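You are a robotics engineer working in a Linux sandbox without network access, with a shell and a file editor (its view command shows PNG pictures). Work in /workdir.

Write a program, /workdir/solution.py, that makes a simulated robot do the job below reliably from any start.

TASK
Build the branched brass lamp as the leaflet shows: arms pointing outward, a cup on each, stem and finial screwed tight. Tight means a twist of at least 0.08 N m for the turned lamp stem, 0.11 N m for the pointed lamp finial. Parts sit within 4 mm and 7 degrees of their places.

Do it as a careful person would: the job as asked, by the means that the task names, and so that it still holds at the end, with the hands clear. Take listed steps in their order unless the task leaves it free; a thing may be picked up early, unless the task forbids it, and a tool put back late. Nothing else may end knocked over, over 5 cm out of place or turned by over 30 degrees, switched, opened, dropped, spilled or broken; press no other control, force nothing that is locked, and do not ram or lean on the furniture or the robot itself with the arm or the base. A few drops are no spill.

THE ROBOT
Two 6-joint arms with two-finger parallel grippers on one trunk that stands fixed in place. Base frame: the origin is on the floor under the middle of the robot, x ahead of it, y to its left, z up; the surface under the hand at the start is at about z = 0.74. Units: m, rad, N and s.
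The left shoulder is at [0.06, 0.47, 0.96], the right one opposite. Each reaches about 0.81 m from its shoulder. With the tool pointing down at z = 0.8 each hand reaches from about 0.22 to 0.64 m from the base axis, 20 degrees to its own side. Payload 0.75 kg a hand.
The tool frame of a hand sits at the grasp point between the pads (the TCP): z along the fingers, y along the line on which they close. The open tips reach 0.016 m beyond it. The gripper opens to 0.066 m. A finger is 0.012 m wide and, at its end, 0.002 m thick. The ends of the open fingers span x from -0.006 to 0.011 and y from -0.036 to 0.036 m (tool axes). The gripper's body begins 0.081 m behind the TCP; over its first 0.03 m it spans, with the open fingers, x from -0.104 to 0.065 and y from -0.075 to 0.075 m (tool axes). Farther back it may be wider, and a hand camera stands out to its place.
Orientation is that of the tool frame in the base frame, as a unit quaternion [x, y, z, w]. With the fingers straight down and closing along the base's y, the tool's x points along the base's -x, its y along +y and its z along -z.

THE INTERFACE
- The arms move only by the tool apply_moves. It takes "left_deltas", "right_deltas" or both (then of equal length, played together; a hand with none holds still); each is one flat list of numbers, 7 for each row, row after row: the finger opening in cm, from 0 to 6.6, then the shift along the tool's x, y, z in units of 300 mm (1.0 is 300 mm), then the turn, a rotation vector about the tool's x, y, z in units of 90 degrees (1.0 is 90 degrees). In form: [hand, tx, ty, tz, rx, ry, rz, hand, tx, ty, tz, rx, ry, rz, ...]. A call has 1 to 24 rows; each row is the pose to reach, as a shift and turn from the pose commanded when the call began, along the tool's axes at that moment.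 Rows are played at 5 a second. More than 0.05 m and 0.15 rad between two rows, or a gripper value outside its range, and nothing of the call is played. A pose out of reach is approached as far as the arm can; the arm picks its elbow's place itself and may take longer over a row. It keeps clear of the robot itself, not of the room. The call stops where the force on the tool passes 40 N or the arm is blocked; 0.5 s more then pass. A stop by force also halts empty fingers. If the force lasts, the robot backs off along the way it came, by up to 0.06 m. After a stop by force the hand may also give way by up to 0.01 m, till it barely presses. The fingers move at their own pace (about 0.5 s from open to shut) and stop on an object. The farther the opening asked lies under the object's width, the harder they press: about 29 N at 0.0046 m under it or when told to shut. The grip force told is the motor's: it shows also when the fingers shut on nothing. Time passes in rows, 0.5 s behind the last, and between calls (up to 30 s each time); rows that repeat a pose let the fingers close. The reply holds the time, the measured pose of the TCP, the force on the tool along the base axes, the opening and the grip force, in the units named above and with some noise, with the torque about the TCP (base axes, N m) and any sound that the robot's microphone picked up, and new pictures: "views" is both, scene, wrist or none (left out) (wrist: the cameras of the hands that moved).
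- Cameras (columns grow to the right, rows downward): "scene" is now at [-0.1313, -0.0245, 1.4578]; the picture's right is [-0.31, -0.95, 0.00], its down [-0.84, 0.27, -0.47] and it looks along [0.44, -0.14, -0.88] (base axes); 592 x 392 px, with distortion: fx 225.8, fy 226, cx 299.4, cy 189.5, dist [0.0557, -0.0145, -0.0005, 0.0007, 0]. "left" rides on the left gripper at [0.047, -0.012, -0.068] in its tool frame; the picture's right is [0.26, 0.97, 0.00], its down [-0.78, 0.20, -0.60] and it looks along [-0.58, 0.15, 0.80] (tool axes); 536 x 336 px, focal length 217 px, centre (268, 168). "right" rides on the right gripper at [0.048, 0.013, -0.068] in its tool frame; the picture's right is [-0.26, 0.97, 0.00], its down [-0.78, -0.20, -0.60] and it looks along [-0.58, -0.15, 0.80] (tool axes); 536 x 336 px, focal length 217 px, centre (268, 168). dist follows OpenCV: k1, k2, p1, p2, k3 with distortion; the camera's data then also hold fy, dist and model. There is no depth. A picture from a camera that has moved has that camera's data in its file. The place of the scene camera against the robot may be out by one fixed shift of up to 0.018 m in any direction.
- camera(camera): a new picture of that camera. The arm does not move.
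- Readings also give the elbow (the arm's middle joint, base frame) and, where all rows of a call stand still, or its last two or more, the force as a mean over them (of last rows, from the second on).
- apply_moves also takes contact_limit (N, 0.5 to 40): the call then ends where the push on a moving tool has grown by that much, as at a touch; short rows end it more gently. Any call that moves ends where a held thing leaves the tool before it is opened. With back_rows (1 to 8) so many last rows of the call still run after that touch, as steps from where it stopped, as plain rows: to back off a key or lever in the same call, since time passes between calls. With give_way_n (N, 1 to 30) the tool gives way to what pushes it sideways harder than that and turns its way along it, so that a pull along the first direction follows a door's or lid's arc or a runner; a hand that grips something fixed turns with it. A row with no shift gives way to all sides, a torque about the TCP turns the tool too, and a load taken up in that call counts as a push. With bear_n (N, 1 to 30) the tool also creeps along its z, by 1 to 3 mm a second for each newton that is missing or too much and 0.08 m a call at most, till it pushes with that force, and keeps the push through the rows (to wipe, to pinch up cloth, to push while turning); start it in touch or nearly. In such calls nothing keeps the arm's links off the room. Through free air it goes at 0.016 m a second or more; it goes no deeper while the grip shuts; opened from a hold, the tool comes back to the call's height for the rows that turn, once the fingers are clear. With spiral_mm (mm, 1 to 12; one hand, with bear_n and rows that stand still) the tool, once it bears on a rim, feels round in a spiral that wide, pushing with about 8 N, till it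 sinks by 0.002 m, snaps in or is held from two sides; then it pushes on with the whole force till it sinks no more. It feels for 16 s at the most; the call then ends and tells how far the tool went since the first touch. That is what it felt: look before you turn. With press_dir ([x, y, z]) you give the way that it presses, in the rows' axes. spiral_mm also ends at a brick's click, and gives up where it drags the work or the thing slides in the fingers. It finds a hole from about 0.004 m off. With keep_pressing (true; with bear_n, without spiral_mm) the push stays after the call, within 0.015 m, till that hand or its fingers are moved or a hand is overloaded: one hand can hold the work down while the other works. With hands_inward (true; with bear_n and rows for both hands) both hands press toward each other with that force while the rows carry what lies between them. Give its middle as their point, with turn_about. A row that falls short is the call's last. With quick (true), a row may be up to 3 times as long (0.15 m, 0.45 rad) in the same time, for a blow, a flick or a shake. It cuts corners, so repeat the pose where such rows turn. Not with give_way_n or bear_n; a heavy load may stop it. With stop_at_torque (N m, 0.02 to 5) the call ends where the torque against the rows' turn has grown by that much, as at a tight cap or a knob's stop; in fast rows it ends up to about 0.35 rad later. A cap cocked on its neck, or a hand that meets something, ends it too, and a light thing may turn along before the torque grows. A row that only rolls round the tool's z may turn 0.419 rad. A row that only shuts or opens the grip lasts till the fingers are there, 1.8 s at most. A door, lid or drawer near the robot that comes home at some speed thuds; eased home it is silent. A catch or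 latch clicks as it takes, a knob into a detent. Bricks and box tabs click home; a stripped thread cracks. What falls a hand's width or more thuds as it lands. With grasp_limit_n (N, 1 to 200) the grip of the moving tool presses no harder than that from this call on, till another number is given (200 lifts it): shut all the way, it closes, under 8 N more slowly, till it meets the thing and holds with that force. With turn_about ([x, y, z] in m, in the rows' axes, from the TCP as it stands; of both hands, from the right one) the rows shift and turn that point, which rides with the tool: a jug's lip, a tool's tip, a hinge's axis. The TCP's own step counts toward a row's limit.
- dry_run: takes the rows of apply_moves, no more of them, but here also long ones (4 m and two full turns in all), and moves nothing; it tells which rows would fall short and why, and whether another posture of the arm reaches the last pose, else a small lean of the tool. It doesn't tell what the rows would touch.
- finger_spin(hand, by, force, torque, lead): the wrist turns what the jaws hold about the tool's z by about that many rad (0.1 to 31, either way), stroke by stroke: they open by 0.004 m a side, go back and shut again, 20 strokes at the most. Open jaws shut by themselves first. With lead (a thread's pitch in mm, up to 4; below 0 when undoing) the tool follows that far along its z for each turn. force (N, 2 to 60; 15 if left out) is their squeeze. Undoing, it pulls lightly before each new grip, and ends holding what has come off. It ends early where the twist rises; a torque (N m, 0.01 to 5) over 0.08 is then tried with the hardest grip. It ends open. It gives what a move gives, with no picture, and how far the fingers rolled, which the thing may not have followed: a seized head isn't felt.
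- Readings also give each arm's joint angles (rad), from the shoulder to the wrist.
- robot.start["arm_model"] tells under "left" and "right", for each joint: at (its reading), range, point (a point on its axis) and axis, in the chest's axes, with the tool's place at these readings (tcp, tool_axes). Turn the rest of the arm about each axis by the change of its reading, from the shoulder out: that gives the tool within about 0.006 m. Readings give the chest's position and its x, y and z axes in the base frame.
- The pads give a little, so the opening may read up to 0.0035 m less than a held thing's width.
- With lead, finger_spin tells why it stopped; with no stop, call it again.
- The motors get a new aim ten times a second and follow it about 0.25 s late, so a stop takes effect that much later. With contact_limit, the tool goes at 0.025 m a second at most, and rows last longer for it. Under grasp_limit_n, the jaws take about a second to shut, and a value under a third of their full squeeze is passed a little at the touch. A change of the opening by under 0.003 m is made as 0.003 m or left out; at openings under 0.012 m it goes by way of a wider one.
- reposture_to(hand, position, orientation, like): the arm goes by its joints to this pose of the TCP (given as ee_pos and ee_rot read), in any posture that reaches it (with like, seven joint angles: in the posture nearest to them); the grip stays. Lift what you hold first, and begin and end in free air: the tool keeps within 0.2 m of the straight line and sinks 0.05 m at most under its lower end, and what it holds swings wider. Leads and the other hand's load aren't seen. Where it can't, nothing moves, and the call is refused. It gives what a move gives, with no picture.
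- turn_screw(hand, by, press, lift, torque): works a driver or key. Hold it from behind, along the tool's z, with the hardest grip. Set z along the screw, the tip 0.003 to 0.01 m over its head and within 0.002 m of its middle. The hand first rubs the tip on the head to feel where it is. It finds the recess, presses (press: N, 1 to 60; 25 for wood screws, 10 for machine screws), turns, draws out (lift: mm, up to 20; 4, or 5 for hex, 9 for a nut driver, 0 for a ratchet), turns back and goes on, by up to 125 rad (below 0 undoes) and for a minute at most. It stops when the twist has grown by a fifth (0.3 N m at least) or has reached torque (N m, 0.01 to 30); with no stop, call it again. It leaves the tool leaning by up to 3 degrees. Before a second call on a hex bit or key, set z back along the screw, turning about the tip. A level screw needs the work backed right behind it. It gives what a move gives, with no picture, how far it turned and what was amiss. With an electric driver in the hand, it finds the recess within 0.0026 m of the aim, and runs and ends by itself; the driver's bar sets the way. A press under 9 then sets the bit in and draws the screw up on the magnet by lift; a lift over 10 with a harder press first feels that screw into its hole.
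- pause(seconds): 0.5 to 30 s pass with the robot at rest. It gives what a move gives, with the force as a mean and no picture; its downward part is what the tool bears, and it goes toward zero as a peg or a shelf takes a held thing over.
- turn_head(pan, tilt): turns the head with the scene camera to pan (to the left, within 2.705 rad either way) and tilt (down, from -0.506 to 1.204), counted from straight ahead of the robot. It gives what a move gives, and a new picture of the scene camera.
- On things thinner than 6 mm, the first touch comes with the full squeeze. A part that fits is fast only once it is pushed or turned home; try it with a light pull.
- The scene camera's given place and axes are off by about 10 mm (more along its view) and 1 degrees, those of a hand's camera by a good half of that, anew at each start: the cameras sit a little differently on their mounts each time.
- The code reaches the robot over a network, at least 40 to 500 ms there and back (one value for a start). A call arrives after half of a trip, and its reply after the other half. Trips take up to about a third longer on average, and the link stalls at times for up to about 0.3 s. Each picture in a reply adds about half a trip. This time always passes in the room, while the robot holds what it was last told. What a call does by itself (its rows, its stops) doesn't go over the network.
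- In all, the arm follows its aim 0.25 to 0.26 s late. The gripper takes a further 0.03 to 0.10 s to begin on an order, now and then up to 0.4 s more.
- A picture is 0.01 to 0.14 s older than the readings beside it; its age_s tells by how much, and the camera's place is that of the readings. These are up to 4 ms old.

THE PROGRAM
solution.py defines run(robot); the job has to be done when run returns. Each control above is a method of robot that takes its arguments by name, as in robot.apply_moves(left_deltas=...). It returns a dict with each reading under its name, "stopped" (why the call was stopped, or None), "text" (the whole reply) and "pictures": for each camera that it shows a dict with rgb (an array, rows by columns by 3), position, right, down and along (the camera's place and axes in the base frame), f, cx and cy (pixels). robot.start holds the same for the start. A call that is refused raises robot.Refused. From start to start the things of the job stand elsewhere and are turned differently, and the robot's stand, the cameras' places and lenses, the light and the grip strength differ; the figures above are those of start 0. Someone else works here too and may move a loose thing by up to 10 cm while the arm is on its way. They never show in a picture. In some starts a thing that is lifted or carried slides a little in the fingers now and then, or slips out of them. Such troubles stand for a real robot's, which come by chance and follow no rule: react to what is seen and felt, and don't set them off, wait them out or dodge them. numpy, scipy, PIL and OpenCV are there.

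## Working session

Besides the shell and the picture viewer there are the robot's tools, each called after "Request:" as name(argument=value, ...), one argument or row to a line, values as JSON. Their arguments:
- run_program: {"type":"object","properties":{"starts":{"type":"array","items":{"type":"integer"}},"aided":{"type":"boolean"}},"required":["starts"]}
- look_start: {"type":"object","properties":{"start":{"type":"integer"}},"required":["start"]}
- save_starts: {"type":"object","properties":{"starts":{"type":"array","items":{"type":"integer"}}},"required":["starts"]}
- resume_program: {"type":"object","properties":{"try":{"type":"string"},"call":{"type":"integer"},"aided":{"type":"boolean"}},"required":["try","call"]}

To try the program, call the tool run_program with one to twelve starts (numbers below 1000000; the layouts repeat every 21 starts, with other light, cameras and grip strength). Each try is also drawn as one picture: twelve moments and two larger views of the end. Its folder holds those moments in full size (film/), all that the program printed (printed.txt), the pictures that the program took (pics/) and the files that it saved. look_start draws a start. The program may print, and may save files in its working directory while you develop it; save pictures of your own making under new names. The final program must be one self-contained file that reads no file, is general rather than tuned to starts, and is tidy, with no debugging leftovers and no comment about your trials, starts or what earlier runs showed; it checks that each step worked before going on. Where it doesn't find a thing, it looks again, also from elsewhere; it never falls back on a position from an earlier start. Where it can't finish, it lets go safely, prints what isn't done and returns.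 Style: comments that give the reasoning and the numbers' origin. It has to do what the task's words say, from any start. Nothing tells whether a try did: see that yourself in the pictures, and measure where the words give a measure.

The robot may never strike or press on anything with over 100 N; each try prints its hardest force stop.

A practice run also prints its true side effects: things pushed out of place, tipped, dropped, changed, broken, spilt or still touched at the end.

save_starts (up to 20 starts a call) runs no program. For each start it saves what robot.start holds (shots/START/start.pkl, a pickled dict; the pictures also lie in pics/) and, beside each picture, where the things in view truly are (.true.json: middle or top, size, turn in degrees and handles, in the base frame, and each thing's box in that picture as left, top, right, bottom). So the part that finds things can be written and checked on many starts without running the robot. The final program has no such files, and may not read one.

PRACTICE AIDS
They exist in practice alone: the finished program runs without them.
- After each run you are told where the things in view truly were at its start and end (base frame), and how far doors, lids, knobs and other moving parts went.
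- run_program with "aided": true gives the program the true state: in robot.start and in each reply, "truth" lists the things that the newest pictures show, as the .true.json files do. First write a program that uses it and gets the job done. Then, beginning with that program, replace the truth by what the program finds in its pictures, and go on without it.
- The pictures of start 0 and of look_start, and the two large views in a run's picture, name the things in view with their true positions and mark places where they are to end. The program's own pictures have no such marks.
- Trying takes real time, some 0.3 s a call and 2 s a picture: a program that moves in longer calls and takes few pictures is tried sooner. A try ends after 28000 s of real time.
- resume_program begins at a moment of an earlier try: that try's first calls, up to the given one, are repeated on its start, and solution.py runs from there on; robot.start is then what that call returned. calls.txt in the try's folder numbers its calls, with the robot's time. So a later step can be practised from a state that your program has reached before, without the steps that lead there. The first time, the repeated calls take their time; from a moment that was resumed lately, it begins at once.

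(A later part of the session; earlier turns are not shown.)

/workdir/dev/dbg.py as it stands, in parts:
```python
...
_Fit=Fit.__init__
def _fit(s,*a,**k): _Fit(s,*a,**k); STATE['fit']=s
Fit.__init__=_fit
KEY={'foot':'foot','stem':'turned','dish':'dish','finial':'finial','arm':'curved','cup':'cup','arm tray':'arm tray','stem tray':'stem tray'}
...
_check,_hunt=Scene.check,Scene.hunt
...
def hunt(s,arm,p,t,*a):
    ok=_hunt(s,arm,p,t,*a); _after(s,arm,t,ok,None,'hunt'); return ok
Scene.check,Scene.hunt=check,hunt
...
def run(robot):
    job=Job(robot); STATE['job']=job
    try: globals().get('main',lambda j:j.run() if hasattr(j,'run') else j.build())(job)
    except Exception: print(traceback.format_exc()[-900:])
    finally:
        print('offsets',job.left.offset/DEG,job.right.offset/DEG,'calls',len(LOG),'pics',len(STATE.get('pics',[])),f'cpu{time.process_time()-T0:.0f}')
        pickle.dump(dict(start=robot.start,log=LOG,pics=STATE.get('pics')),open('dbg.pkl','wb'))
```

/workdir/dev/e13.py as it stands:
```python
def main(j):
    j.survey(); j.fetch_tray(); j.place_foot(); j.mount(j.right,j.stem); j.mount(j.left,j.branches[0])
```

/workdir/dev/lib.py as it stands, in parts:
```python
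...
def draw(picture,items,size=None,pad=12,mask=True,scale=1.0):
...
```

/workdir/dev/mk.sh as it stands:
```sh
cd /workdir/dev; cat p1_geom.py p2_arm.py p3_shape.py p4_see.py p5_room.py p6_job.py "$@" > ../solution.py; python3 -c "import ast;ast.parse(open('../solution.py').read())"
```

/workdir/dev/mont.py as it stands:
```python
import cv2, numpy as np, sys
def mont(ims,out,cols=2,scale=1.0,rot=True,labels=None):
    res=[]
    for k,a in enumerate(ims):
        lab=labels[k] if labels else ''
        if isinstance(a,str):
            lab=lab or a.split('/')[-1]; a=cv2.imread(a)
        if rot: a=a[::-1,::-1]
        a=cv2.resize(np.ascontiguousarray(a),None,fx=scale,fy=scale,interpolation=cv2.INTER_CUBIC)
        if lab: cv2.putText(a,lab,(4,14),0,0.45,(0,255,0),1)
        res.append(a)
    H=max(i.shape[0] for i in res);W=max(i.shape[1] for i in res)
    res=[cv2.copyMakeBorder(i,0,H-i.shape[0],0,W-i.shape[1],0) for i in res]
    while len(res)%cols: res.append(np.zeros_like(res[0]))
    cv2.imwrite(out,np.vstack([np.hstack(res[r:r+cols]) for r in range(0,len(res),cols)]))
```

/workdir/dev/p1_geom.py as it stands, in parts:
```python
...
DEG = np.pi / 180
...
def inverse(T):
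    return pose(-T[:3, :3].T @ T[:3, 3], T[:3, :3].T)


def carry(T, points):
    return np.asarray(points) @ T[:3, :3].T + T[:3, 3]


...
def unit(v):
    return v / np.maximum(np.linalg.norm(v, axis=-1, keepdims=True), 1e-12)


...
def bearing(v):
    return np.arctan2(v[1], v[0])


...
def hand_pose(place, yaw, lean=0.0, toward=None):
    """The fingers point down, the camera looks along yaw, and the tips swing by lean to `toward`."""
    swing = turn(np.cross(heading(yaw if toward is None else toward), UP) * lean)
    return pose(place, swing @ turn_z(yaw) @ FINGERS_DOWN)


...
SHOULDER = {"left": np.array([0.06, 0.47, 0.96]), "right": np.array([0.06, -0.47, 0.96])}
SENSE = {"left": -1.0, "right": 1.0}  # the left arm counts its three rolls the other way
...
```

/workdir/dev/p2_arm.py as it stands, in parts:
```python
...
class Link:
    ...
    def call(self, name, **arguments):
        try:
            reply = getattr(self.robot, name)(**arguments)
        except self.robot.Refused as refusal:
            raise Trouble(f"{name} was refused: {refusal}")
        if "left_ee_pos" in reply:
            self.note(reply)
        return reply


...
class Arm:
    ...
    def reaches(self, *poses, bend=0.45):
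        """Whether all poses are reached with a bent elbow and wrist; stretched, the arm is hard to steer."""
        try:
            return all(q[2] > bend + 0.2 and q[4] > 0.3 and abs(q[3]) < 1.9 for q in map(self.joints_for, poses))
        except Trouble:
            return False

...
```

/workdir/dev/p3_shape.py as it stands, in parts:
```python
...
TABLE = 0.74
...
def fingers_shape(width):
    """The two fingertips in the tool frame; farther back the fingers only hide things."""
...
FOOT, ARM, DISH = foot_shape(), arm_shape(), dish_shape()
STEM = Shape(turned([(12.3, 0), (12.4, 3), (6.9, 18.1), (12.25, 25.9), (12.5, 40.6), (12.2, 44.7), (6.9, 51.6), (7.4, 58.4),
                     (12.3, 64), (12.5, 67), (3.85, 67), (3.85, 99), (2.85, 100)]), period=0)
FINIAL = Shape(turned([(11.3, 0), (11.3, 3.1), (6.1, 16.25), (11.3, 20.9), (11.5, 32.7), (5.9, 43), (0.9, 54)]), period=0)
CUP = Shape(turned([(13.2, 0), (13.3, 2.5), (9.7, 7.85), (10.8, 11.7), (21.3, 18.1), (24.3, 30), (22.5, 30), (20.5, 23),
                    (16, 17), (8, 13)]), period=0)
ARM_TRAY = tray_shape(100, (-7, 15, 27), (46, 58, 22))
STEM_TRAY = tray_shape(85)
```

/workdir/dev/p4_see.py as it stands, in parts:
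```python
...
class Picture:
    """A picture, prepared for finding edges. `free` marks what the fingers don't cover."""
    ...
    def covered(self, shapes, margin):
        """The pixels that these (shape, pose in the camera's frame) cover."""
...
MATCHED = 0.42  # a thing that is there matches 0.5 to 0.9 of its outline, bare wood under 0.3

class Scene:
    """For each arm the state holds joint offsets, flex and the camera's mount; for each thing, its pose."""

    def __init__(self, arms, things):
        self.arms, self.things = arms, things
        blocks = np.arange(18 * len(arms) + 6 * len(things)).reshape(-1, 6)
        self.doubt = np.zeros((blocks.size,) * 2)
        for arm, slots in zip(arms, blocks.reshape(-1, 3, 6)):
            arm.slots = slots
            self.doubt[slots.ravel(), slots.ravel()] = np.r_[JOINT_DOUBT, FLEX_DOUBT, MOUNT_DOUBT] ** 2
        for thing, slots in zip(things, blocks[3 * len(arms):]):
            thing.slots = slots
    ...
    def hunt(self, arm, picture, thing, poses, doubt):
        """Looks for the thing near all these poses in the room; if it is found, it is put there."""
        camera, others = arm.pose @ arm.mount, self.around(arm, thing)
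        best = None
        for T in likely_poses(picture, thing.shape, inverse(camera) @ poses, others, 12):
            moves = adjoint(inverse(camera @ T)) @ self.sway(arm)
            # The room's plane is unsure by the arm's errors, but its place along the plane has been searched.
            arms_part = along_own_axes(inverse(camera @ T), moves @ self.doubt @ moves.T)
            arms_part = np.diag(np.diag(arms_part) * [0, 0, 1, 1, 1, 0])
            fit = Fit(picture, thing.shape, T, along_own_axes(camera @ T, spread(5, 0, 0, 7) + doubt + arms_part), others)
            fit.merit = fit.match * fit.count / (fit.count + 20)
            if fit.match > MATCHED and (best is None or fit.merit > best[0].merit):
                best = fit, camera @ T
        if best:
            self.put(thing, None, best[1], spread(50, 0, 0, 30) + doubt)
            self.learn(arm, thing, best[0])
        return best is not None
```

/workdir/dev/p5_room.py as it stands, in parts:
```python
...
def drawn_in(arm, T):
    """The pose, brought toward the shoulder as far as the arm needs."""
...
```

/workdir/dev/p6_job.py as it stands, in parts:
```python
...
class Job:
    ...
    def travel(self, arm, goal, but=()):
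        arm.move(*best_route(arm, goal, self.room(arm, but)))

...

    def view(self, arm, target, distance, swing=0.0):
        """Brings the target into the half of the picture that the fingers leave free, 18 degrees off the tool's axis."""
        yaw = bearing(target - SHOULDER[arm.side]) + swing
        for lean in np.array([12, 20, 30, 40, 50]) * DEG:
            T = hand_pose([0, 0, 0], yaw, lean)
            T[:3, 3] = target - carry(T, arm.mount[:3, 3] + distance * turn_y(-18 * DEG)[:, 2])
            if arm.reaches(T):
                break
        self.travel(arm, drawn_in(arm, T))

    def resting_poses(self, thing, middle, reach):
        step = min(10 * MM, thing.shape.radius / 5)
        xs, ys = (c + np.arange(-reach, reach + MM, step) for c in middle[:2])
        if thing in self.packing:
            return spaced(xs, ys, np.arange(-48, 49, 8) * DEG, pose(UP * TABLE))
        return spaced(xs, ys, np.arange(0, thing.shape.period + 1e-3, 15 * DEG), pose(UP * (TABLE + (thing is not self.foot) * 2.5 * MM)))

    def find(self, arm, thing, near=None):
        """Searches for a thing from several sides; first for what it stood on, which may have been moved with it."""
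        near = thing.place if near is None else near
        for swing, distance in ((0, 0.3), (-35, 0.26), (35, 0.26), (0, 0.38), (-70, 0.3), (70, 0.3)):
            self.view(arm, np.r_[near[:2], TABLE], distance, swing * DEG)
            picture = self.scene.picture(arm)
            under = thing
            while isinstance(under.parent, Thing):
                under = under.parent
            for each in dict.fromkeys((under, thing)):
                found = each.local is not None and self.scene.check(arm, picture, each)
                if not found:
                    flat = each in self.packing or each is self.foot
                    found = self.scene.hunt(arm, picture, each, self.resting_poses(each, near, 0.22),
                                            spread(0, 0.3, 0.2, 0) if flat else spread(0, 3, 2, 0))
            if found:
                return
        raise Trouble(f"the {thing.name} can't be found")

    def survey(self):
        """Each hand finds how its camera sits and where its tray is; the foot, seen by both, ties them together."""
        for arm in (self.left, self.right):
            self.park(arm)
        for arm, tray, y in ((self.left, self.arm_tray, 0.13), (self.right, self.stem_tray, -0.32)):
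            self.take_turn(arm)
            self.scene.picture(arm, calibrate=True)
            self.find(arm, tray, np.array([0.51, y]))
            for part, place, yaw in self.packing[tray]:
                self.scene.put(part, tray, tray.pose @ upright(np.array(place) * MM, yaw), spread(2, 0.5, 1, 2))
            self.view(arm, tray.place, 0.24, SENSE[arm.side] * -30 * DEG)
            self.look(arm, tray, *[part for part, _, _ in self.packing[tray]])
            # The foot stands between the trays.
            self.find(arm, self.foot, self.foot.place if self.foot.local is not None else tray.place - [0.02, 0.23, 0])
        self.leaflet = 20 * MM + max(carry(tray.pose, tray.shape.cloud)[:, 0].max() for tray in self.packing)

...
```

```bash
cd /workdir && head -12 runs/019_start1/printed.txt && cat > dev/ov.py <<'E'
from lib import *
# ov.py run cols size|0 idx...
def load(run): return pickle.load(open(glob.glob(f'/workdir/runs/{int(run):03d}_*/dbg.pkl')[0],'rb'))
SH={'foot':FOOT,'stem':STEM,'dish':DISH,'finial':FINIAL,'arm':ARM,'cup':CUP,'arm tray':ARM_TRAY,'stem tray':STEM_TRAY}
def picture_of(D,i):
    p=D['pics'][i]; pic=Picture(D['log'][p['call']-1][2]['pictures'][p['side']]); pic.free=~pic.covered([(fingers_shape(p['width']),inverse(p['mount']))],4); return pic,p
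if __name__=='__main__':
    D=load(sys.argv[1]); size=float(sys.argv[3]); ims=[]; idx=[int(a) for a in sys.argv[4:]]
    for i in idx:
        pic,p=picture_of(D,i); items=list({n:(SH[n.rstrip(' 123')],T) for n,T,ok in p['items']}.values()) or [(fingers_shape(p['width']),inverse(p['mount']))]
        ims.append(draw(pic,items,size if size>10 else None,scale=size))
    mont(ims,'/workdir/view/a.png',int(sys.argv[2]),1,labels=[str(i) for i in idx])
E
cd dev && python3 ov.py 19 3 1 1 3 4 6 7 8
```

```text
== #0 survey cpu0
#3 pic0 l t6 at[ 320.2  381.2 1021.9] w66.0 F[5.2, -1.3, 1.4] mount[  9.5   1.2 -14.2] 1.00
== #3 find arm tray cpu0
#5 pic1 l t10 at[449.6 181.9 928.3] w66.0 F[-5.9, 4.3, -0.9] 
     hunt arm tray NO m0.21 n441 d
#7 pic2 l t14 at[495.8 185.  896.8] w66.0 F[-8.8, 3.6, -0.2] 
     hunt arm tray ok m0.44 n440 d err[ 49.7 -50.8   0.4] tilt 0
#9 pic3 l t19 at[482.4 -13.2 872.4] w66.0 F[-9.4, 12.3, 0.9] 
     check arm tray NO m0.16 n481 d[-8.3 -8.1 15.3 -2.1 -1.1  1. ]
     check arm 1 NO m0.35 n76 d[13.5  7.1  3.7 -1.4  1.6  1.1]
     check arm 2 NO m0.16 n80 d[-5.   0.1 -8.  -0.2  1.8  0.8]
     check arm 3 NO m0.37 n94 d[33.9  4.5  2.8  1.8 -0.6  1.7]
```

View /workdir/view/a.png

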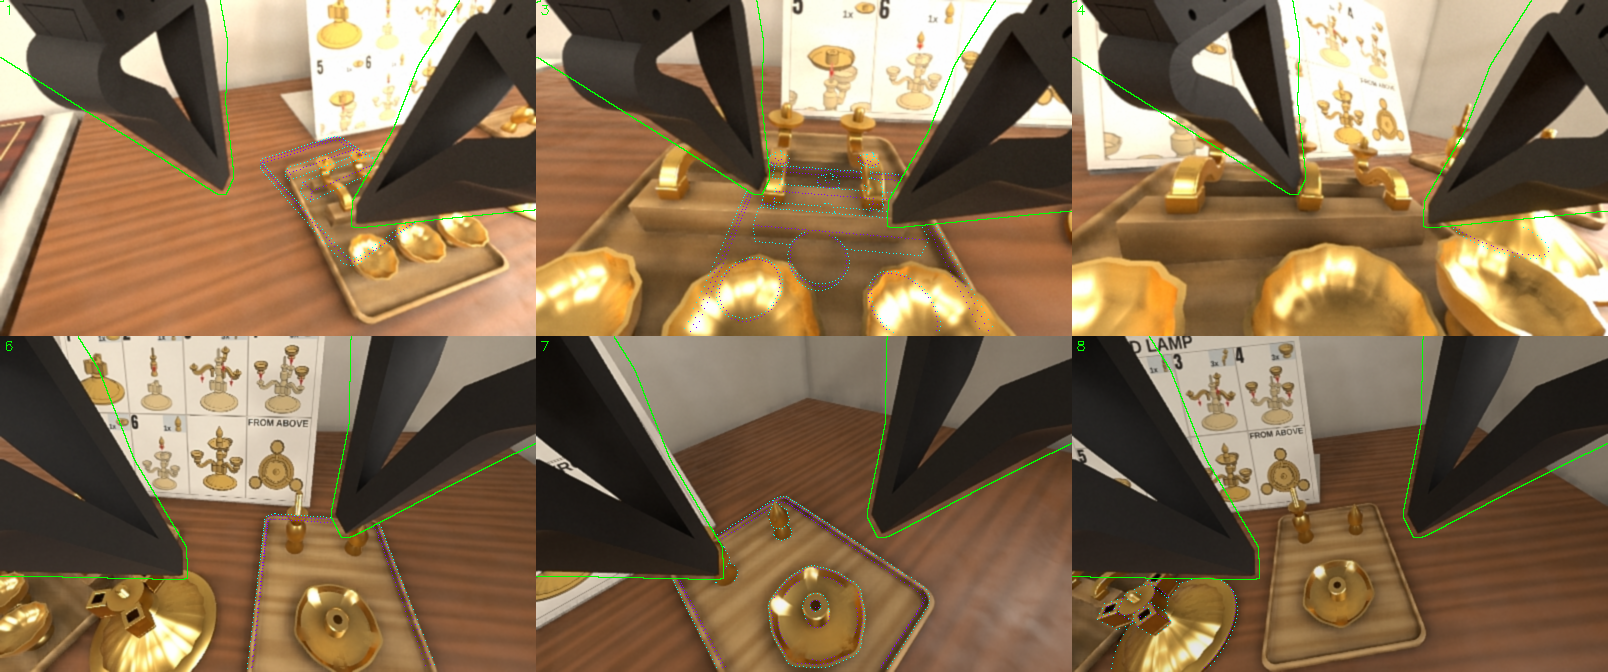

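```bash
cd /workdir/dev && python3 - <<'E'
from ov import *
D=load(19)
for i,(n,k,o) in enumerate(D['log'][:12]):
    t=[t for t in o.get('truth') or [] if 'arm tray' in t['name']]; print(i+1,o['time'],np.array(o['left_ee_pos'])*1e3,o['left_ft_force'],t and (t[0]['centre'],t[0]['yaw']))
s=open('p6_job.py').read()
a=s.index('    def view(self'); b=s.index('    def resting_poses')
s=s[:a]+'''    def view(self, arm, target, distance, yaw):
        """Looks along yaw, with the target in the middle of the picture's half that the fingers leave free."""
        for lean in np.array([10, 20, 30, 40]) * DEG:
            T = hand_pose([0, 0, 0], yaw + SENSE[arm.side] * 15 * DEG, lean)  # the cameras squint outward by 15 degrees
            T[:3, 3] = target - carry(T @ arm.mount, distance * unit(np.array([0, -0.33, 1])))
            if arm.reaches(T):
                break
        self.travel(arm, drawn_in(arm, T))

'''+s[b:]
s=s.replace('''        for swing, distance in ((0, 0.3), (-35, 0.26), (35, 0.26), (0, 0.38), (-70, 0.3), (70, 0.3)):
            self.view(arm, np.r_[near[:2], TABLE], distance, swing * DEG)
''','''        outward = bearing(near - SHOULDER[arm.side])
        for yaw, more in ((outward / 3, 0), (outward, 0.03), (0, 0.1), (outward + 0.7, 0), (outward - 0.7, 0), (outward, 0.12)):
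            self.view(arm, np.r_[near[:2], TABLE], 0.24 + thing.shape.radius + more, yaw)
''')
s=s.replace("self.view(arm, tray.place, 0.24, SENSE[arm.side] * -30 * DEG)","self.view(arm, tray.place, 0.27, SENSE[arm.side] * 30 * DEG)")
open('p6_job.py','w').write(s)
s=open('p4_see.py').read()
s=s.replace("if fit.match > MATCHED and (best","if fit.match > FOUND and (best").replace("\n\n\nclass Scene","\nFOUND = 0.58  # a wide search has more chances to err, so it asks for more\n\n\nclass Scene")
open('p4_see.py','w').write(s)
s=open('dbg.py').read()
s=s.replace("    ok=_hunt(s,arm,p,t,*a); _after","    STATE['all']=[]; ok=_hunt(s,arm,p,t,*a); STATE['fit']=max(STATE['all']+[STATE['fit']][:not STATE['all']],key=lambda f:f.match*f.count/(f.count+20)); _after").replace("STATE['fit']=s\n","STATE['fit']=s; STATE.setdefault('all',[]).append(s)\n").replace("format_exc()[-900:]","format_exc(limit=-2)[-500:]")
open('dbg.py','w').write(s)
E
sh mk.sh dbg.py e13.py
```

```text
1 3.1 [ 320.7  381.1 1022.1] [4.8, -1.9, 1.5] []
2 5.1 [ 320.2  381.1 1021.8] [5.3, -1.9, 0.9] []
3 6.2 [ 320.2  381.1 1021.8] [5.2, -1.3, 1.4] []
4 9.2 [449.1 182.2 928. ] [-5.7, 3.7, -0.9] ([0.493, 0.014, 0.753], -95.0)
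5 10.2 [449.6 181.8 928.2] [-5.9, 4.3, -0.9] ([0.493, 0.014, 0.753], -95.0)
6 13.3 [495.7 185.2 896.7] [-7.7, 4.0, -0.1] ([0.493, 0.014, 0.753], -95.0)
7 14.2 [495.8 185.  896.8] [-8.8, 3.6, -0.2] ([0.493, 0.014, 0.753], -95.0)
8 18.1 [478.1 -20.4 797.2] [-8.3, 12.3, 1.1] ([0.493, 0.014, 0.753], -95.0)
9 19.1 [479.1 -20.8 797.5] [-9.4, 12.3, 0.9] ([0.493, 0.014, 0.753], -95.0)
10 22.1 [481.2 -99.5 800.8] [-5.0, 17.7, 3.2] ([0.508, -0.081, 0.753], -114.0)
11 23.1 [481.6 -99.7 801. ] [-3.6, 17.0, 3.4] ([0.509, -0.081, 0.753], -115.0)
12 28.4 [327.5 354.9 978.2] [4.8, -2.0, -0.7] []
```

Request:
run_program(
  starts=[1],
  aided=true,
)

```text
start 1: the program ran to its end; ended at 6 s after 3 calls; force stops 0; side effects: none; picture: runs/020_start1/film.png
truly, at the start (base frame, m): brass lamp foot middle [0.444, -0.23, 0.783], turned -107.0 degrees; curved lamp arm middle [0.537, 0.065, 0.773], turned -5.0 degrees; small lamp cup middle [0.439, 0.081, 0.76], turned -95.0 degrees; curved lamp arm middle [0.532, 0.01, 0.773], turned -5.0 degrees; small lamp cup middle [0.433, 0.019, 0.76], turned -95.0 degrees; curved lamp arm middle [0.527, -0.045, 0.773], turned -5.0 degrees; small lamp cup middle [0.427, -0.042, 0.76], turned -95.0 degrees; five-spout lamp dish middle [0.451, -0.421, 0.756], turned -90.0 degrees; turned lamp stem middle [0.552, -0.381, 0.795], turned -90.0 degrees; pointed lamp finial middle [0.551, -0.461, 0.772], turned -90.0 degrees; lamp arm tray middle [0.493, 0.014, 0.753], turned -95.0 degrees; lamp stem tray middle [0.493, -0.421, 0.748], turned -90.0 degrees
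truly, at the end (base frame, m): brass lamp foot middle [0.444, -0.23, 0.783], turned -107.0 degrees; curved lamp arm middle [0.537, 0.065, 0.773], turned -5.0 degrees; small lamp cup middle [0.439, 0.081, 0.76], turned -95.0 degrees; curved lamp arm middle [0.532, 0.01, 0.773], turned -5.0 degrees; small lamp cup middle [0.433, 0.019, 0.76], turned -95.0 degrees; curved lamp arm middle [0.527, -0.045, 0.773], turned -5.0 degrees; small lamp cup middle [0.427, -0.042, 0.76], turned -95.0 degrees; five-spout lamp dish middle [0.451, -0.421, 0.756], turned -90.0 degrees; turned lamp stem middle [0.552, -0.381, 0.795], turned -90.0 degrees; pointed lamp finial middle [0.551, -0.461, 0.772], turned -90.0 degrees; lamp stem tray middle [0.493, -0.421, 0.748], turned -90.0 degrees; rosewood cloth box middle [0.517, 0.615, 0.768], turned -90.0 degrees
== #0 survey cpu0
#3 pic0 l t6 at[ 320.2  381.2 1021.9] w66.0 F[5.2, -1.3, 1.4] mount[  9.5   1.2 -14.2] 1.00
== #3 find arm tray cpu0
Traceback (most recent call last):
  File "solution.py", line 1341, in g
    r=f(s,*a,**k)
  File "solution.py", line 989, in find
    outward = bearing(near - SHOULDER[arm.side])
                      ~~~~~^~~~~~~~~~~~~~~~~~~~
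ValueError: operands could not be broadcast together with shapes (2,) (3,) 

offsets [0. 0. 0. 0. 0. 0.] [0. 0. 0. 0. 0. 0.] calls 3 pics 1 cpu0
```

```bash
cd /workdir && cut -c1-150 runs/020_start1/printed.txt | head -150
```

```text
== #0 survey cpu0
#3 pic0 l t6 at[ 320.2  381.2 1021.9] w66.0 F[5.2, -1.3, 1.4] mount[  9.5   1.2 -14.2] 1.00
== #3 find arm tray cpu0
Traceback (most recent call last):
  File "solution.py", line 1341, in g
    r=f(s,*a,**k)
  File "solution.py", line 989, in find
    outward = bearing(near - SHOULDER[arm.side])
                      ~~~~~^~~~~~~~~~~~~~~~~~~~
ValueError: operands could not be broadcast together with shapes (2,) (3,) 

offsets [0. 0. 0. 0. 0. 0.] [0. 0. 0. 0. 0. 0.] calls 3 pics 1 cpu0
```

```bash
cd /workdir/dev && sed -i 's/np.array(\[0.51, y\])/np.array([0.51, y, TABLE])/' p6_job.py && python3 - <<'E'
s=open('dbg.py').read()
s=s.replace("LOG=[];","_out=print; _F=open('dbg.txt','w')\ndef print(*a,**k): _out(*a,**k,file=_F,flush=True)\nLOG=[];")
s=s.replace("    except Exception: print(traceback.format_exc(limit=-2)[-500:])","    except Exception: print(traceback.format_exc(limit=-3)[-700:]); _out(traceback.format_exc(limit=-1)[-200:])")
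open('dbg.py','w').write(s)
E
sh mk.sh dbg.py e13.py
```

```text
(no output)
```

Request:
run_program(
  starts=[1],
  aided=true,
)

```text
start 1: the program ran to its end; ended at 381 s after 175 calls; force stops 0; side effects: lamp arm is still touched; picture: runs/021_start1/film.png
truly, at the start (base frame, m): brass lamp foot middle [0.444, -0.23, 0.783], turned -107.0 degrees; curved lamp arm middle [0.537, 0.065, 0.773], turned -5.0 degrees; small lamp cup middle [0.439, 0.081, 0.76], turned -95.0 degrees; curved lamp arm middle [0.532, 0.01, 0.773], turned -5.0 degrees; small lamp cup middle [0.433, 0.019, 0.76], turned -95.0 degrees; curved lamp arm middle [0.527, -0.045, 0.773], turned -5.0 degrees; small lamp cup middle [0.427, -0.042, 0.76], turned -95.0 degrees; five-spout lamp dish middle [0.451, -0.421, 0.756], turned -90.0 degrees; turned lamp stem middle [0.552, -0.381, 0.795], turned -90.0 degrees; pointed lamp finial middle [0.551, -0.461, 0.772], turned -90.0 degrees; lamp arm tray middle [0.493, 0.014, 0.753], turned -95.0 degrees; lamp stem tray middle [0.493, -0.421, 0.748], turned -90.0 degrees
truly, at the end (base frame, m): brass lamp foot middle [0.295, 0.011, 0.783], turned -93.0 degrees; curved lamp arm middle [0.269, 0.063, 0.818], turned 118.0 degrees; small lamp cup middle [0.411, 0.212, 0.76], turned -88.0 degrees; curved lamp arm middle [0.513, 0.154, 0.773], turned 2.0 degrees; small lamp cup middle [0.414, 0.15, 0.76], turned -88.0 degrees; curved lamp arm middle [0.515, 0.099, 0.773], turned 2.0 degrees; small lamp cup middle [0.416, 0.089, 0.76], turned -88.0 degrees; five-spout lamp dish middle [0.45, -0.421, 0.756], turned -90.0 degrees; turned lamp stem middle [0.295, 0.011, 0.866], turned -47.0 degrees;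 pointed lamp finial middle [0.55, -0.462, 0.772], turned -90.0 degrees; lamp arm tray middle [0.474, 0.152, 0.753], turned -88.0 degrees; lamp stem tray middle [0.492, -0.422, 0.748], turned -90.0 degrees
Traceback (most recent call last):
  File "solution.py", line 1187, in look_at_held
    raise Trouble(f"the {part.name} isn't seen in the hand")
<run_path>.Trouble: the arm 1 isn't seen in the hand
```

```bash
cd /workdir && cut -c1-150 runs/021_start1/dbg.txt | head -150
```

```text
== #0 survey cpu0
#3 pic0 l t6 at[ 320.2  380.3 1022. ] w66.0 F[5.1, -1.3, 1.4] mount[  9.5   1.1 -14.2] 1.00
== #3 find arm tray cpu0
#5 pic1 l t10 at[ 396.5  157.3 1002.1] w66.0 F[-5.6, 4.9, -2.4] 
     hunt arm tray ok m0.75 n438 d err[-20.6   7.1   0.5] tilt 0
#7 pic2 l t14 at[418.2  47.  905.3] w66.0 F[-6.1, 7.0, -1.0] 
     check arm tray ok m0.66 n571 d[ 2.8  0.   1.3  0.5  0.6 -0.1] err[-16.1   2.8   0.5] tilt 0
     check arm 1 ok m0.83 n67 d[ 0.   0.1 -0.4 -0.6  0.4 -0.2] err[-16.5   3.9  -0.8] tilt 0
     check arm 2 ok m0.80 n80 d[-0.1 -0.4 -0.3 -0.2  0.1  0.8] err[-15.8   4.2  -0.6] tilt 0
     check arm 3 ok m0.82 n80 d[ 0.1 -0.3 -0.4 -0.8  0.3  0.4] err[-14.9   4.4  -0.7] tilt 0
     check cup 1 ok m0.84 n80 d[ 0.2 -0.3  1.2 -0.3 -0.6  0. ] err[-16.6   1.7   0.2] tilt 0
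     check cup 2 ok m0.73 n103 d[ 0.3  0.2  0.5 -0.9 -0.2  0. ] err[-15.1   2.4   0.1] tilt 0
     check cup 3 ok m0.63 n99 d[-0.3  0.9  0.8 -0.5  1.1 -0. ] err[-14.    1.8   0.1] tilt 0
== #7 find foot cpu1
#9 pic3 l t18 at[ 303.1 -133.3  881.4] w66.0 F[-1.7, 8.7, 0.6] 
     hunt foot ok m0.82 n231 d err[-9.2  7.1  0.5] tilt 0
#11 pic4 r t24 at[ 319.2 -381.7 1020.3] w66.0 F[5.0, 2.5, 2.5] mount[-1.5  0.6  6.6] 0.97
== #11 find stem tray cpu2
#13 pic5 r t27 at[ 385.3 -346.3 1006.6] w66.0 F[-4.5, -2.2, -1.5] 
     hunt stem tray ok m0.85 n351 d err[ 7.1 -4.8 -2. ] tilt 0
#15 pic6 r t31 at[ 439.2 -467.9  920.8] w66.0 F[-5.5, 0.7, -0.3] 
     check stem tray ok m0.81 n366 d[-4.3  0.9 -1.1  0.2 -0.5  0.1] err[ 6.1 -6.1 -2. ] tilt 0
     check stem ok m0.88 n81 d[-3.1  0.4  0.2  0.5 -1.1 -0. ] err[ 1.9 -7.6 -0. ] tilt 0
     check finial ok m0.94 n36 d[-3.6  0.2 -0.7  0.6  0.1 -0. ] err[ 0.5 -8.4 -0.2] tilt 0
     check dish ok m0.84 n203 d[ 4.9  1.4  2.8 -0.1  0.6 -0.1] err[ 0.5 -6.5  0.7] tilt 0
== #15 find foot cpu3
#17 pic7 r t35 at[ 341.1 -253.8  959.1] w66.0 F[-4.2, -4.3, -1.8] 
     check foot ok m0.88 n266 d[-14.7 -11.3   2.1  -1.    0.   -1. ] err[-5.7  8.   0.5] tilt 0
== #18 shift arm tray cpu4
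#20 pic8 l t42 at[483.3 117.  812.1] w66.0 F[-7.1, 4.8, 1.3] 
     check arm tray ok m0.77 n376 d[ 2.7 -1.2  0.7  0.4 -0.5 -0. ] err[-12.4   1.7   0.5] tilt 0
#25 pic9 l t53 at[483.8 116.  761.3] w19.9 F[-7.0, 4.7, 4.2] 
     check arm tray ok m0.74 n304 d[ 1.4  0.2 -0.9  0.6 -0.   0.1] err[-11.5   1.6   0.5] tilt 0
#30 pic10 l t65 at[488.8 111.4 764.3] w19.9 F[-2.9, 3.0, 2.9] 
     check arm tray ok m0.69 n326 d[ 0.6 -0.2 -0.9  0.4 -0.1 -0.1] err[-11.    1.4   0.5] tilt 0
#35 pic11 l t76 at[489.9 112.2 762. ] w19.9 F[-6.0, 5.5, 2.1] 
     check arm tray ok m0.71 n322 d[ 0.8  0.1 -1.3 -0.1  0.6 -0.1] err[-10.    2.    0.5] tilt 0
== #41 find arm tray cpu4
#43 pic12 l t91 at[ 358.9  178.2 1010.2] w66.0 F[0.1, 0.2, -4.0] 
     check arm tray ok m0.81 n507 d[-3.   3.2  0.9 -0.3 -0.6 -0.4] err[-13.5   1.4   0.5] tilt 0
== #44 shift foot cpu4
#46 pic13 r t97 at[ 441.6 -226.4  882.7] w66.0 F[-5.8, -3.3, 0.9] 
     check foot ok m0.82 n367 d[ 1.   0.3 -1.8 -0.4 -0.4  0.2] err[-6.9  3.8  0.4] tilt 0
#51 pic14 r t109 at[ 439.6 -223.7  832.6] w66.0 F[0.0, -0.1, 2.0] 
     check foot ok m0.81 n505 d[ 0.6 -0.  -0.4 -0.2 -0.1 -0. ] err[-7.6  3.4  0.4] tilt 0
== #63 find foot cpu5
#65 pic15 r t133 at[195.  -31.6 965.4] w66.0 F[2.4, 6.6, 0.1] 
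     check foot ok m0.88 n267 d[-2.5 -1.6  1.  -0.6  0.5 -1.6] err[-10.1  -0.1   0.5] tilt 0
== #65 pick stem cpu5
#67 pic16 r t140 at[ 544.7 -377.3  833.8] w66.0 F[-0.4, -0.1, 2.9] 
     check stem tray ok m0.70 n286 d[-6.5  0.5 -2.4  0.1 -0.5  0. ] err[-0.8  5.6 -2.1] tilt 0
     check stem ok m0.82 n168 d[ 2.4 -0.2  1.  -0.1 -0.2 -0.1] err[-1.6  6.8 -0.2] tilt 0
#72 pic17 r t152 at[ 550.8 -373.6  786.6] w66.0 F[1.5, 1.3, 2.9] 
     check stem ok m0.87 n287 d[-1.6 -0.5  0.7 -0.2 -0.1  0. ] err[-2.1  6.8  0.1] tilt 0
#75 pic18 r t157 at[ 549.6 -374.4  807.7] w24.0 F[0.4, -0.1, -5.9] 
     check stem ok m0.83 n194 d[-0.3  0.   0.4  0.2 -0.2  0. ] err[-2.2  7.1  0.7] tilt 0
== #75 insert stem cpu5
#77 pic19 r t163 at[226.5  48.5 888.8] w24.0 F[-3.7, -9.6, -2.2] 
     check stem ok m0.81 n193 d[-0.  0. -0. -0.  0.  0.] err[-11.7   1.4   0.8] tilt 2
     check foot ok m0.84 n325 d[ 1.6 -0.6  0.6 -0.4 -0.1 -0.1] err[-10.8   1.3   0.5] tilt 0
#83 pic20 r t176 at[284.9  14.8 871.2] w24.0 F[1.6, 0.7, 1.6] 
     check stem ok m0.78 n195 d[ 0.  -0.1  0.1 -0.  -0.1 -0. ] err[-11.1   2.3   0.2] tilt 0 SEAT[-0.1 -0.  15.2][ 0. -0.]
     check foot ok m0.86 n263 d[ 0.7 -0.5  0.3 -0.1 -0.1 -0.2] err[-10.8   1.4   0.6] tilt 0
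#88 pic21 r t186 at[285.1  14.7 872. ] w24.0 F[0.6, 1.3, 1.0] 
     check stem ok m0.80 n194 d[-0.  0.  0.  0.  0.  0.] err[-10.9   1.2   0. ] tilt 0 SEAT[-0.3 -0.  16. ][ 0.  -0.1]
     check foot ok m0.88 n264 d[ 0.3 -0.1  0.1 -0.  -0.1  0.1] err[-10.7   1.3   0.6] tilt 0
#90 pic22 r t190 at[285.4  14.8 859.7] w24.0 F[0.5, -1.0, 14.5] 
     check stem ok m0.77 n192 d[ 0.1  0.   0.   0.1 -0.1 -0. ] err[-10.6   1.2  -0.3] tilt 0 SEAT[-0.3 -0.3  3.7][-0.  0.]
     check foot ok m0.88 n253 d[ 0.  -0.5 -0.  -0.  -0.1  0.1] err[-10.6   1.3   0.6] tilt 0
== #92 inspect stem cpu6
#93 pic23 r t194 at[286.   16.8 895.9] w65.7 F[0.4, 0.9, -4.0] 
     check foot ok m0.87 n264 d[-0.   0.1 -0.1 -0.1  0.1  0.2] err[-10.7   1.3   0.6] tilt 0
     check stem ok m0.84 n201 d[-0.3  0.   0.7  0.2 -0.2  0. ] err[-11.2   0.7   0.3] tilt 0 SEAT[-0.2  0.3  4.3][-0.2  0.1]
== #93 screw stem cpu6
#97 pic24 r t205 at[284.1  13.2 862.1] w65.7 F[0.6, 1.2, 2.8] 
     check stem ok m0.86 n281 d[-0.7  0.7 -0.3  0.6  1.2 -0.1] err[-10.5   1.7   0. ] tilt 0 SEAT[-0.2  0.4  4. ][-0.2 -0.2]
#99 pic25 r t208 at[284.4  13.1 860.9] w65.7 F[1.1, 1.2, 2.6] 
     check stem ok m0.87 n282 d[-0.2 -0.1  0.1  0.   0.2 -0. ] err[-10.5   1.7   0. ] tilt 0 SEAT[-0.2  0.5  4. ][-0.2 -0.2]
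#104 pic26 r t222 at[284.9  11.7 854.1] w65.8 F[-1.7, -4.7, 0.9] 
     check foot ok m0.86 n344 d[-0.2  0.8  0.5  0.3 -0.1  0. ] err[-10.3   2.    0.6] tilt 0
     check stem ok m0.84 n289 d[ 0.5  0.1 -1.  -0.   0.1 -0. ] err[-10.2   2.   -0.3] tilt 0 SEAT[-0.  -0.   2.6][-0.1 -0.2]
#106 pic27 r t226 at[284.6  14.1 858.8] w65.8 F[0.6, 1.5, 2.5] 
     check stem ok m0.89 n282 d[ 0.   0.2 -0.1  0.  -0.   0. ] err[-10.2   2.   -0.4] tilt 0 SEAT[-0.   0.   2.6][-0.1 -0.2]
#111 pic28 r t239 at[285.4  13.  853.1] w65.8 F[-0.9, -2.8, 0.6] 
     check foot ok m0.85 n347 d[-0.2  0.1  0.5  0.2 -0.  -0. ] err[-10.    2.    0.6] tilt 0
     check stem ok m0.89 n287 d[ 0.1 -0.  -1.  -0.1 -0.   0. ] err[-10.    2.   -0.4] tilt 0 SEAT[ 0.  -0.1  1.5][-0.1 -0.1]
#113 pic29 r t243 at[285.4  14.5 856.6] w65.8 F[0.7, 2.3, 3.0] 
     check stem ok m0.88 n281 d[-0.   0.1  0.  -0.  -0.   0. ] err[-10.    2.   -0.5] tilt 0 SEAT[ 0.  -0.1  1.5][-0.  -0.1]
#118 pic30 r t256 at[285.2  12.2 850.4] w66.0 F[-0.1, -1.1, 0.4] 
     check foot ok m0.85 n351 d[-0.1  0.  -0.2  0.1 -0.   0. ] err[-9.8  2.   0.6] tilt 0
     check stem ok m0.85 n288 d[ 0.  -0.  -1.1 -0.  -0.  -0. ] err[-9.8  1.9 -0.5] tilt 0 SEAT[ 0.  -0.1  0.4][-0.  -0.1]
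#123 pic31 r t267 at[285.7  12.8 853.6] w66.0 F[1.9, 2.4, 3.2] 
     check stem ok m0.85 n286 d[-0.1 -0.   0.  -0.1  0.   0. ] err[-9.9  1.9 -0.5] tilt 0 SEAT[-0.  -0.1  0.4][ 0.  -0.1]
#125 pic32 r t271 at[285.6  14.4 858.1] w66.0 F[1.0, 2.2, 2.8] 
     check stem ok m0.87 n277 d[-0.   0.2 -0.   0.1  0.  -0. ] err[-9.9  2.  -0.5] tilt 0 SEAT[-0.  -0.1  0.4][-0.  -0.1]
  #127 apply_moves stopped in row 15 (right hand): the torque grew by the amount asked; t stopped in row 15 (right hand): the torque grew by the amoun
   twist_felt -> 0.19
   twist_felt -> 0.2
   twist_felt -> 0.32
#136 pic33 r t289 at[284.7  13.7 856. ] w66.0 F[1.6, 4.7, 0.8] 
     check foot ok m0.88 n340 d[-0.2  0.   0.3  0.1  0.  -0.2] err[-9.7  2.9  0.6] tilt 0
     check stem ok m0.87 n284 d[-0.1  0.1 -0.5  0.   0.  -0. ] err[-9.8  2.9  0. ] tilt 0 SEAT[ 0. -0. -0.][-0.  -0.1]
== #139 pick arm 1 cpu8
#142 pic34 l t308 at[483.4 209.7 835.6] w66.0 F[-7.7, 3.5, 1.0] 
     check arm tray ok m0.62 n603 d[-0.2 -0.6 -0.2  0.1  1.7  0.1] err[-10.8   1.5   0.5] tilt 0
     check arm 1 ok m0.94 n126 d[ 0.3  0.   0.9 -0.1  0.5  0.3] err[-11.    2.1  -0.9] tilt 0
#147 pic35 l t319 at[486.2 210.4 787.5] w66.0 F[0.6, -0.4, 2.7] 
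     check arm 1 ok m0.90 n184 d[ 0.6  0.2  0.8  0.3 -0.2  0. ] err[-10.6   2.   -0.7] tilt 0
#150 pic36 l t324 at[484.5 211.3 810.2] w9.5 F[0.1, 0.1, -5.9] 
     check arm 1 ok m0.94 n143 d[ 0.3 -0.  -1.1 -1.2 -0.9  0.6] err[-10.4   2.6  -1.1] tilt 1
== #150 insert arm 1 cpu8
#153 pic37 l t335 at[210.2  21.9 884. ] w9.5 F[1.7, -1.6, 1.7] 
     check arm 1 ok m0.84 n134 d[-0.1 -0.4  1.  -0.1  0.6  0.3] err[-7.7  2.5 -0.5] tilt 2
     check foot ok m0.83 n164 d[ 0.6 -0.  -0.3  0.5  0.1 -0.4] err[-7.7  2.   0.5] tilt 0
     check stem NO m0.00 n0 d[-1.5  1.3  0.7 -0.1 -0.1 -2.6]
#159 pic38 l t348 at[268.1  49.2 860.4] w9.5 F[0.1, -2.1, 2.2] 
     check arm 1 ok m0.79 n139 d[-0.2  0.4  0.5  1.1  0.5 -0.2] err[-8.2  0.5  0. ] tilt 0 SEAT[-0.7  0.3 25. ][0.8 0.9 0.1]
     check foot ok m0.86 n77 d[-0.   0.7  0.9  0.5  0.3  0.1] err[-7.8  2.   0.6] tilt 0
     check stem ok m0.71 n67 d[-0.4  0.2 -0.3  0.1  0.  -0. ] err[-7.9  2.  -0.1] tilt 0 SEAT[ 0.   0.1 -0.2][-0.1 -0.1]
#164 pic39 l t358 at[267.8  48.7 859.1] w9.5 F[0.8, -0.4, 1.6] 
     check arm 1 ok m0.86 n136 d[ 0.1  1.3  0.4  0.1 -0.  -1.2] err[-7.9  0.1  0.2] tilt 1 SEAT[-0.8  1.8 23.8][ 0.2  0.2 -1.1]
     check foot ok m0.88 n76 d[-0.5 -0.1  0.6  0.4  0.1  0.3] err[-7.7  2.   0.6] tilt 0
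     check stem ok m0.70 n69 d[ 0.2 -0.4 -0.4  0.1 -0.4 -0. ] err[-7.8  2.  -0.2] tilt 0 SEAT[ 0.   0.1 -0.3][-0.1  0. ]
#166 pic40 l t362 at[268.4  49.9 858.6] w9.5 F[0.9, -2.0, 1.5] 
     check arm 1 ok m0.85 n130 d[-0.4 -1.   0.2 -0.2  3.2  0.6] err[-8.   1.4 -0.9] tilt 3 SEAT[-0.2 -0.6 23.5][-0.3  3.   0.8]
     check foot ok m0.84 n81 d[ 0.3 -0.2  0.   0.3  0.3 -0. ] err[-7.6  2.1  0.6] tilt 0
     check stem ok m0.76 n67 d[-0.5  0.4 -0.2  0.4  0.5 -0. ] err[-7.8  1.9 -0.3] tilt 0 SEAT[ 0.   0.2 -0.3][-0.1 -0.1]
#168 pic41 l t366 at[268.4  49.1 859.5] w9.5 F[1.0, -1.9, 1.7] 
     check arm 1 ok m0.84 n132 d[-0.   1.   0.2 -0.1  0.1 -1. ] err[-8.5  1.1  0. ] tilt 0 SEAT[ 0.   1.2 23.6][-0.   0.2 -1. ]
     check foot ok m0.94 n72 d[ 0.   0.2  0.4  0.4 -0.1  0. ] err[-7.6  2.1  0.6] tilt 0
     check stem ok m0.75 n65 d[-0.1  0.  -0.4  0.3  0.   0. ] err[-7.7  1.9 -0.3] tilt 0 SEAT[ 0.   0.2 -0.4][-0.1 -0. ]
#173 pic42 l t376 at[270.7  49.5 858. ] w9.5 F[-0.5, -0.3, 1.9] 
     check arm 1 ok m0.85 n131 d[-0.   0.2 -0.1  0.1  0.  -0.2] err[-7.7  1.2 -0.5] tilt 0 SEAT[-0.6 -1.2 22. ][0.1 0.1 0.1]
     check foot ok m0.87 n78 d[-0.  -0.3  0.3  0.4  0.2 -0. ] err[-7.5  2.1  0.6] tilt 0
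     check stem ok m0.68 n80 d[ 0.   0.  -0.   0.1 -0.1  0. ] err[-7.7  1.9 -0.4] tilt 0 SEAT[ 0.   0.2 -0.5][-0.1 -0. ]
#175 pic43 l t381 at[268.6  50.7 835.8] w9.6 F[-1.1, 2.9, 5.3] 
     check arm 1 NO m0.34 n139 d[-0.9 -0.4 -2.9  1.4 -1.6  0.1]
     check arm 1 NO m0.41 n128 d[-5.6 -3.  -8.2  1.9 18.   3.3]
Traceback (most recent call last):
  File "solution.py", line 1343, in g
    r=f(s,*a,**k)
  File "solution.py", line 1213, in insert
    self.look_at_held(arm, part, *self.lamp())
    ~~~~~~~~~~~~~~~~~^^^^^^^^^^^^^^^^^^^^^^^^^
  File "solution.py", line 1187, in look_at_held
    raise Trouble(f"the {part.name} isn't seen in the hand")
<run_path>.Trouble: the arm 1 isn't seen in the hand

offsets [-0.2  0.2 -0.2 -0.2  3.  -0. ] [ 1.4  0.5 -0.6 -2.4  1.1  2. ] calls 175 pics 44 cpu9
```

```bash
cd /workdir/dev && python3 ov.py 21 3 1 35 36 37 40 42 43 && python3 - <<'E'
from ov import *
D=load(21)
for i in range(164,175):
    n,k,o=D['log'][i]; t=[(t['centre'],t['yaw'],t['tilt']) for t in o.get('truth') or [] if 'curved' in t['name'] and t['centre'][0]<0.4]
    print(i+1,len(k.get('left_deltas',[]))//7,np.array(o['left_ee_pos'])*1e3,o['left_ft_force'],t)
E
```

```text
165 8 [270.7  39.8 859.6] [0.5, -2.1, 1.9] [([0.269, 0.063, 0.844], 117.0, 3)]
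166 1 [270.7  39.8 859.6] [0.9, -2.0, 1.5] [([0.269, 0.063, 0.844], 117.0, 3)]
167 8 [270.9  39.4 859.8] [0.4, -1.0, 1.7] [([0.269, 0.063, 0.845], 117.0, 0)]
168 1 [270.9  39.4 859.8] [1.0, -1.9, 1.7] [([0.269, 0.063, 0.845], 117.0, 0)]
169 8 [271.7  39.7 857.6] [1.1, -0.3, 1.5] [([0.269, 0.063, 0.843], 117.0, 0)]
170 8 [271.2  39.7 861.3] [-0.3, 0.1, 2.8] [([0.269, 0.063, 0.847], 117.0, 0)]
171 8 [273.3  39.8 858.6] [0.4, -1.7, 1.8] [([0.27, 0.064, 0.844], 117.0, 0)]
172 8 [273.2  39.6 858.3] [-0.3, 0.0, 1.4] [([0.27, 0.063, 0.844], 118.0, 0)]
173 1 [273.2  39.6 858.3] [-0.5, -0.3, 1.9] [([0.27, 0.063, 0.844], 118.0, 0)]
174 12 [271.3  41.  836.8] [-0.5, 2.0, 5.7] [([0.269, 0.063, 0.818], 118.0, 34)]
175 1 [271.2  41.  836.3] [-1.1, 2.9, 5.3] [([0.269, 0.063, 0.818], 118.0, 35)]
```

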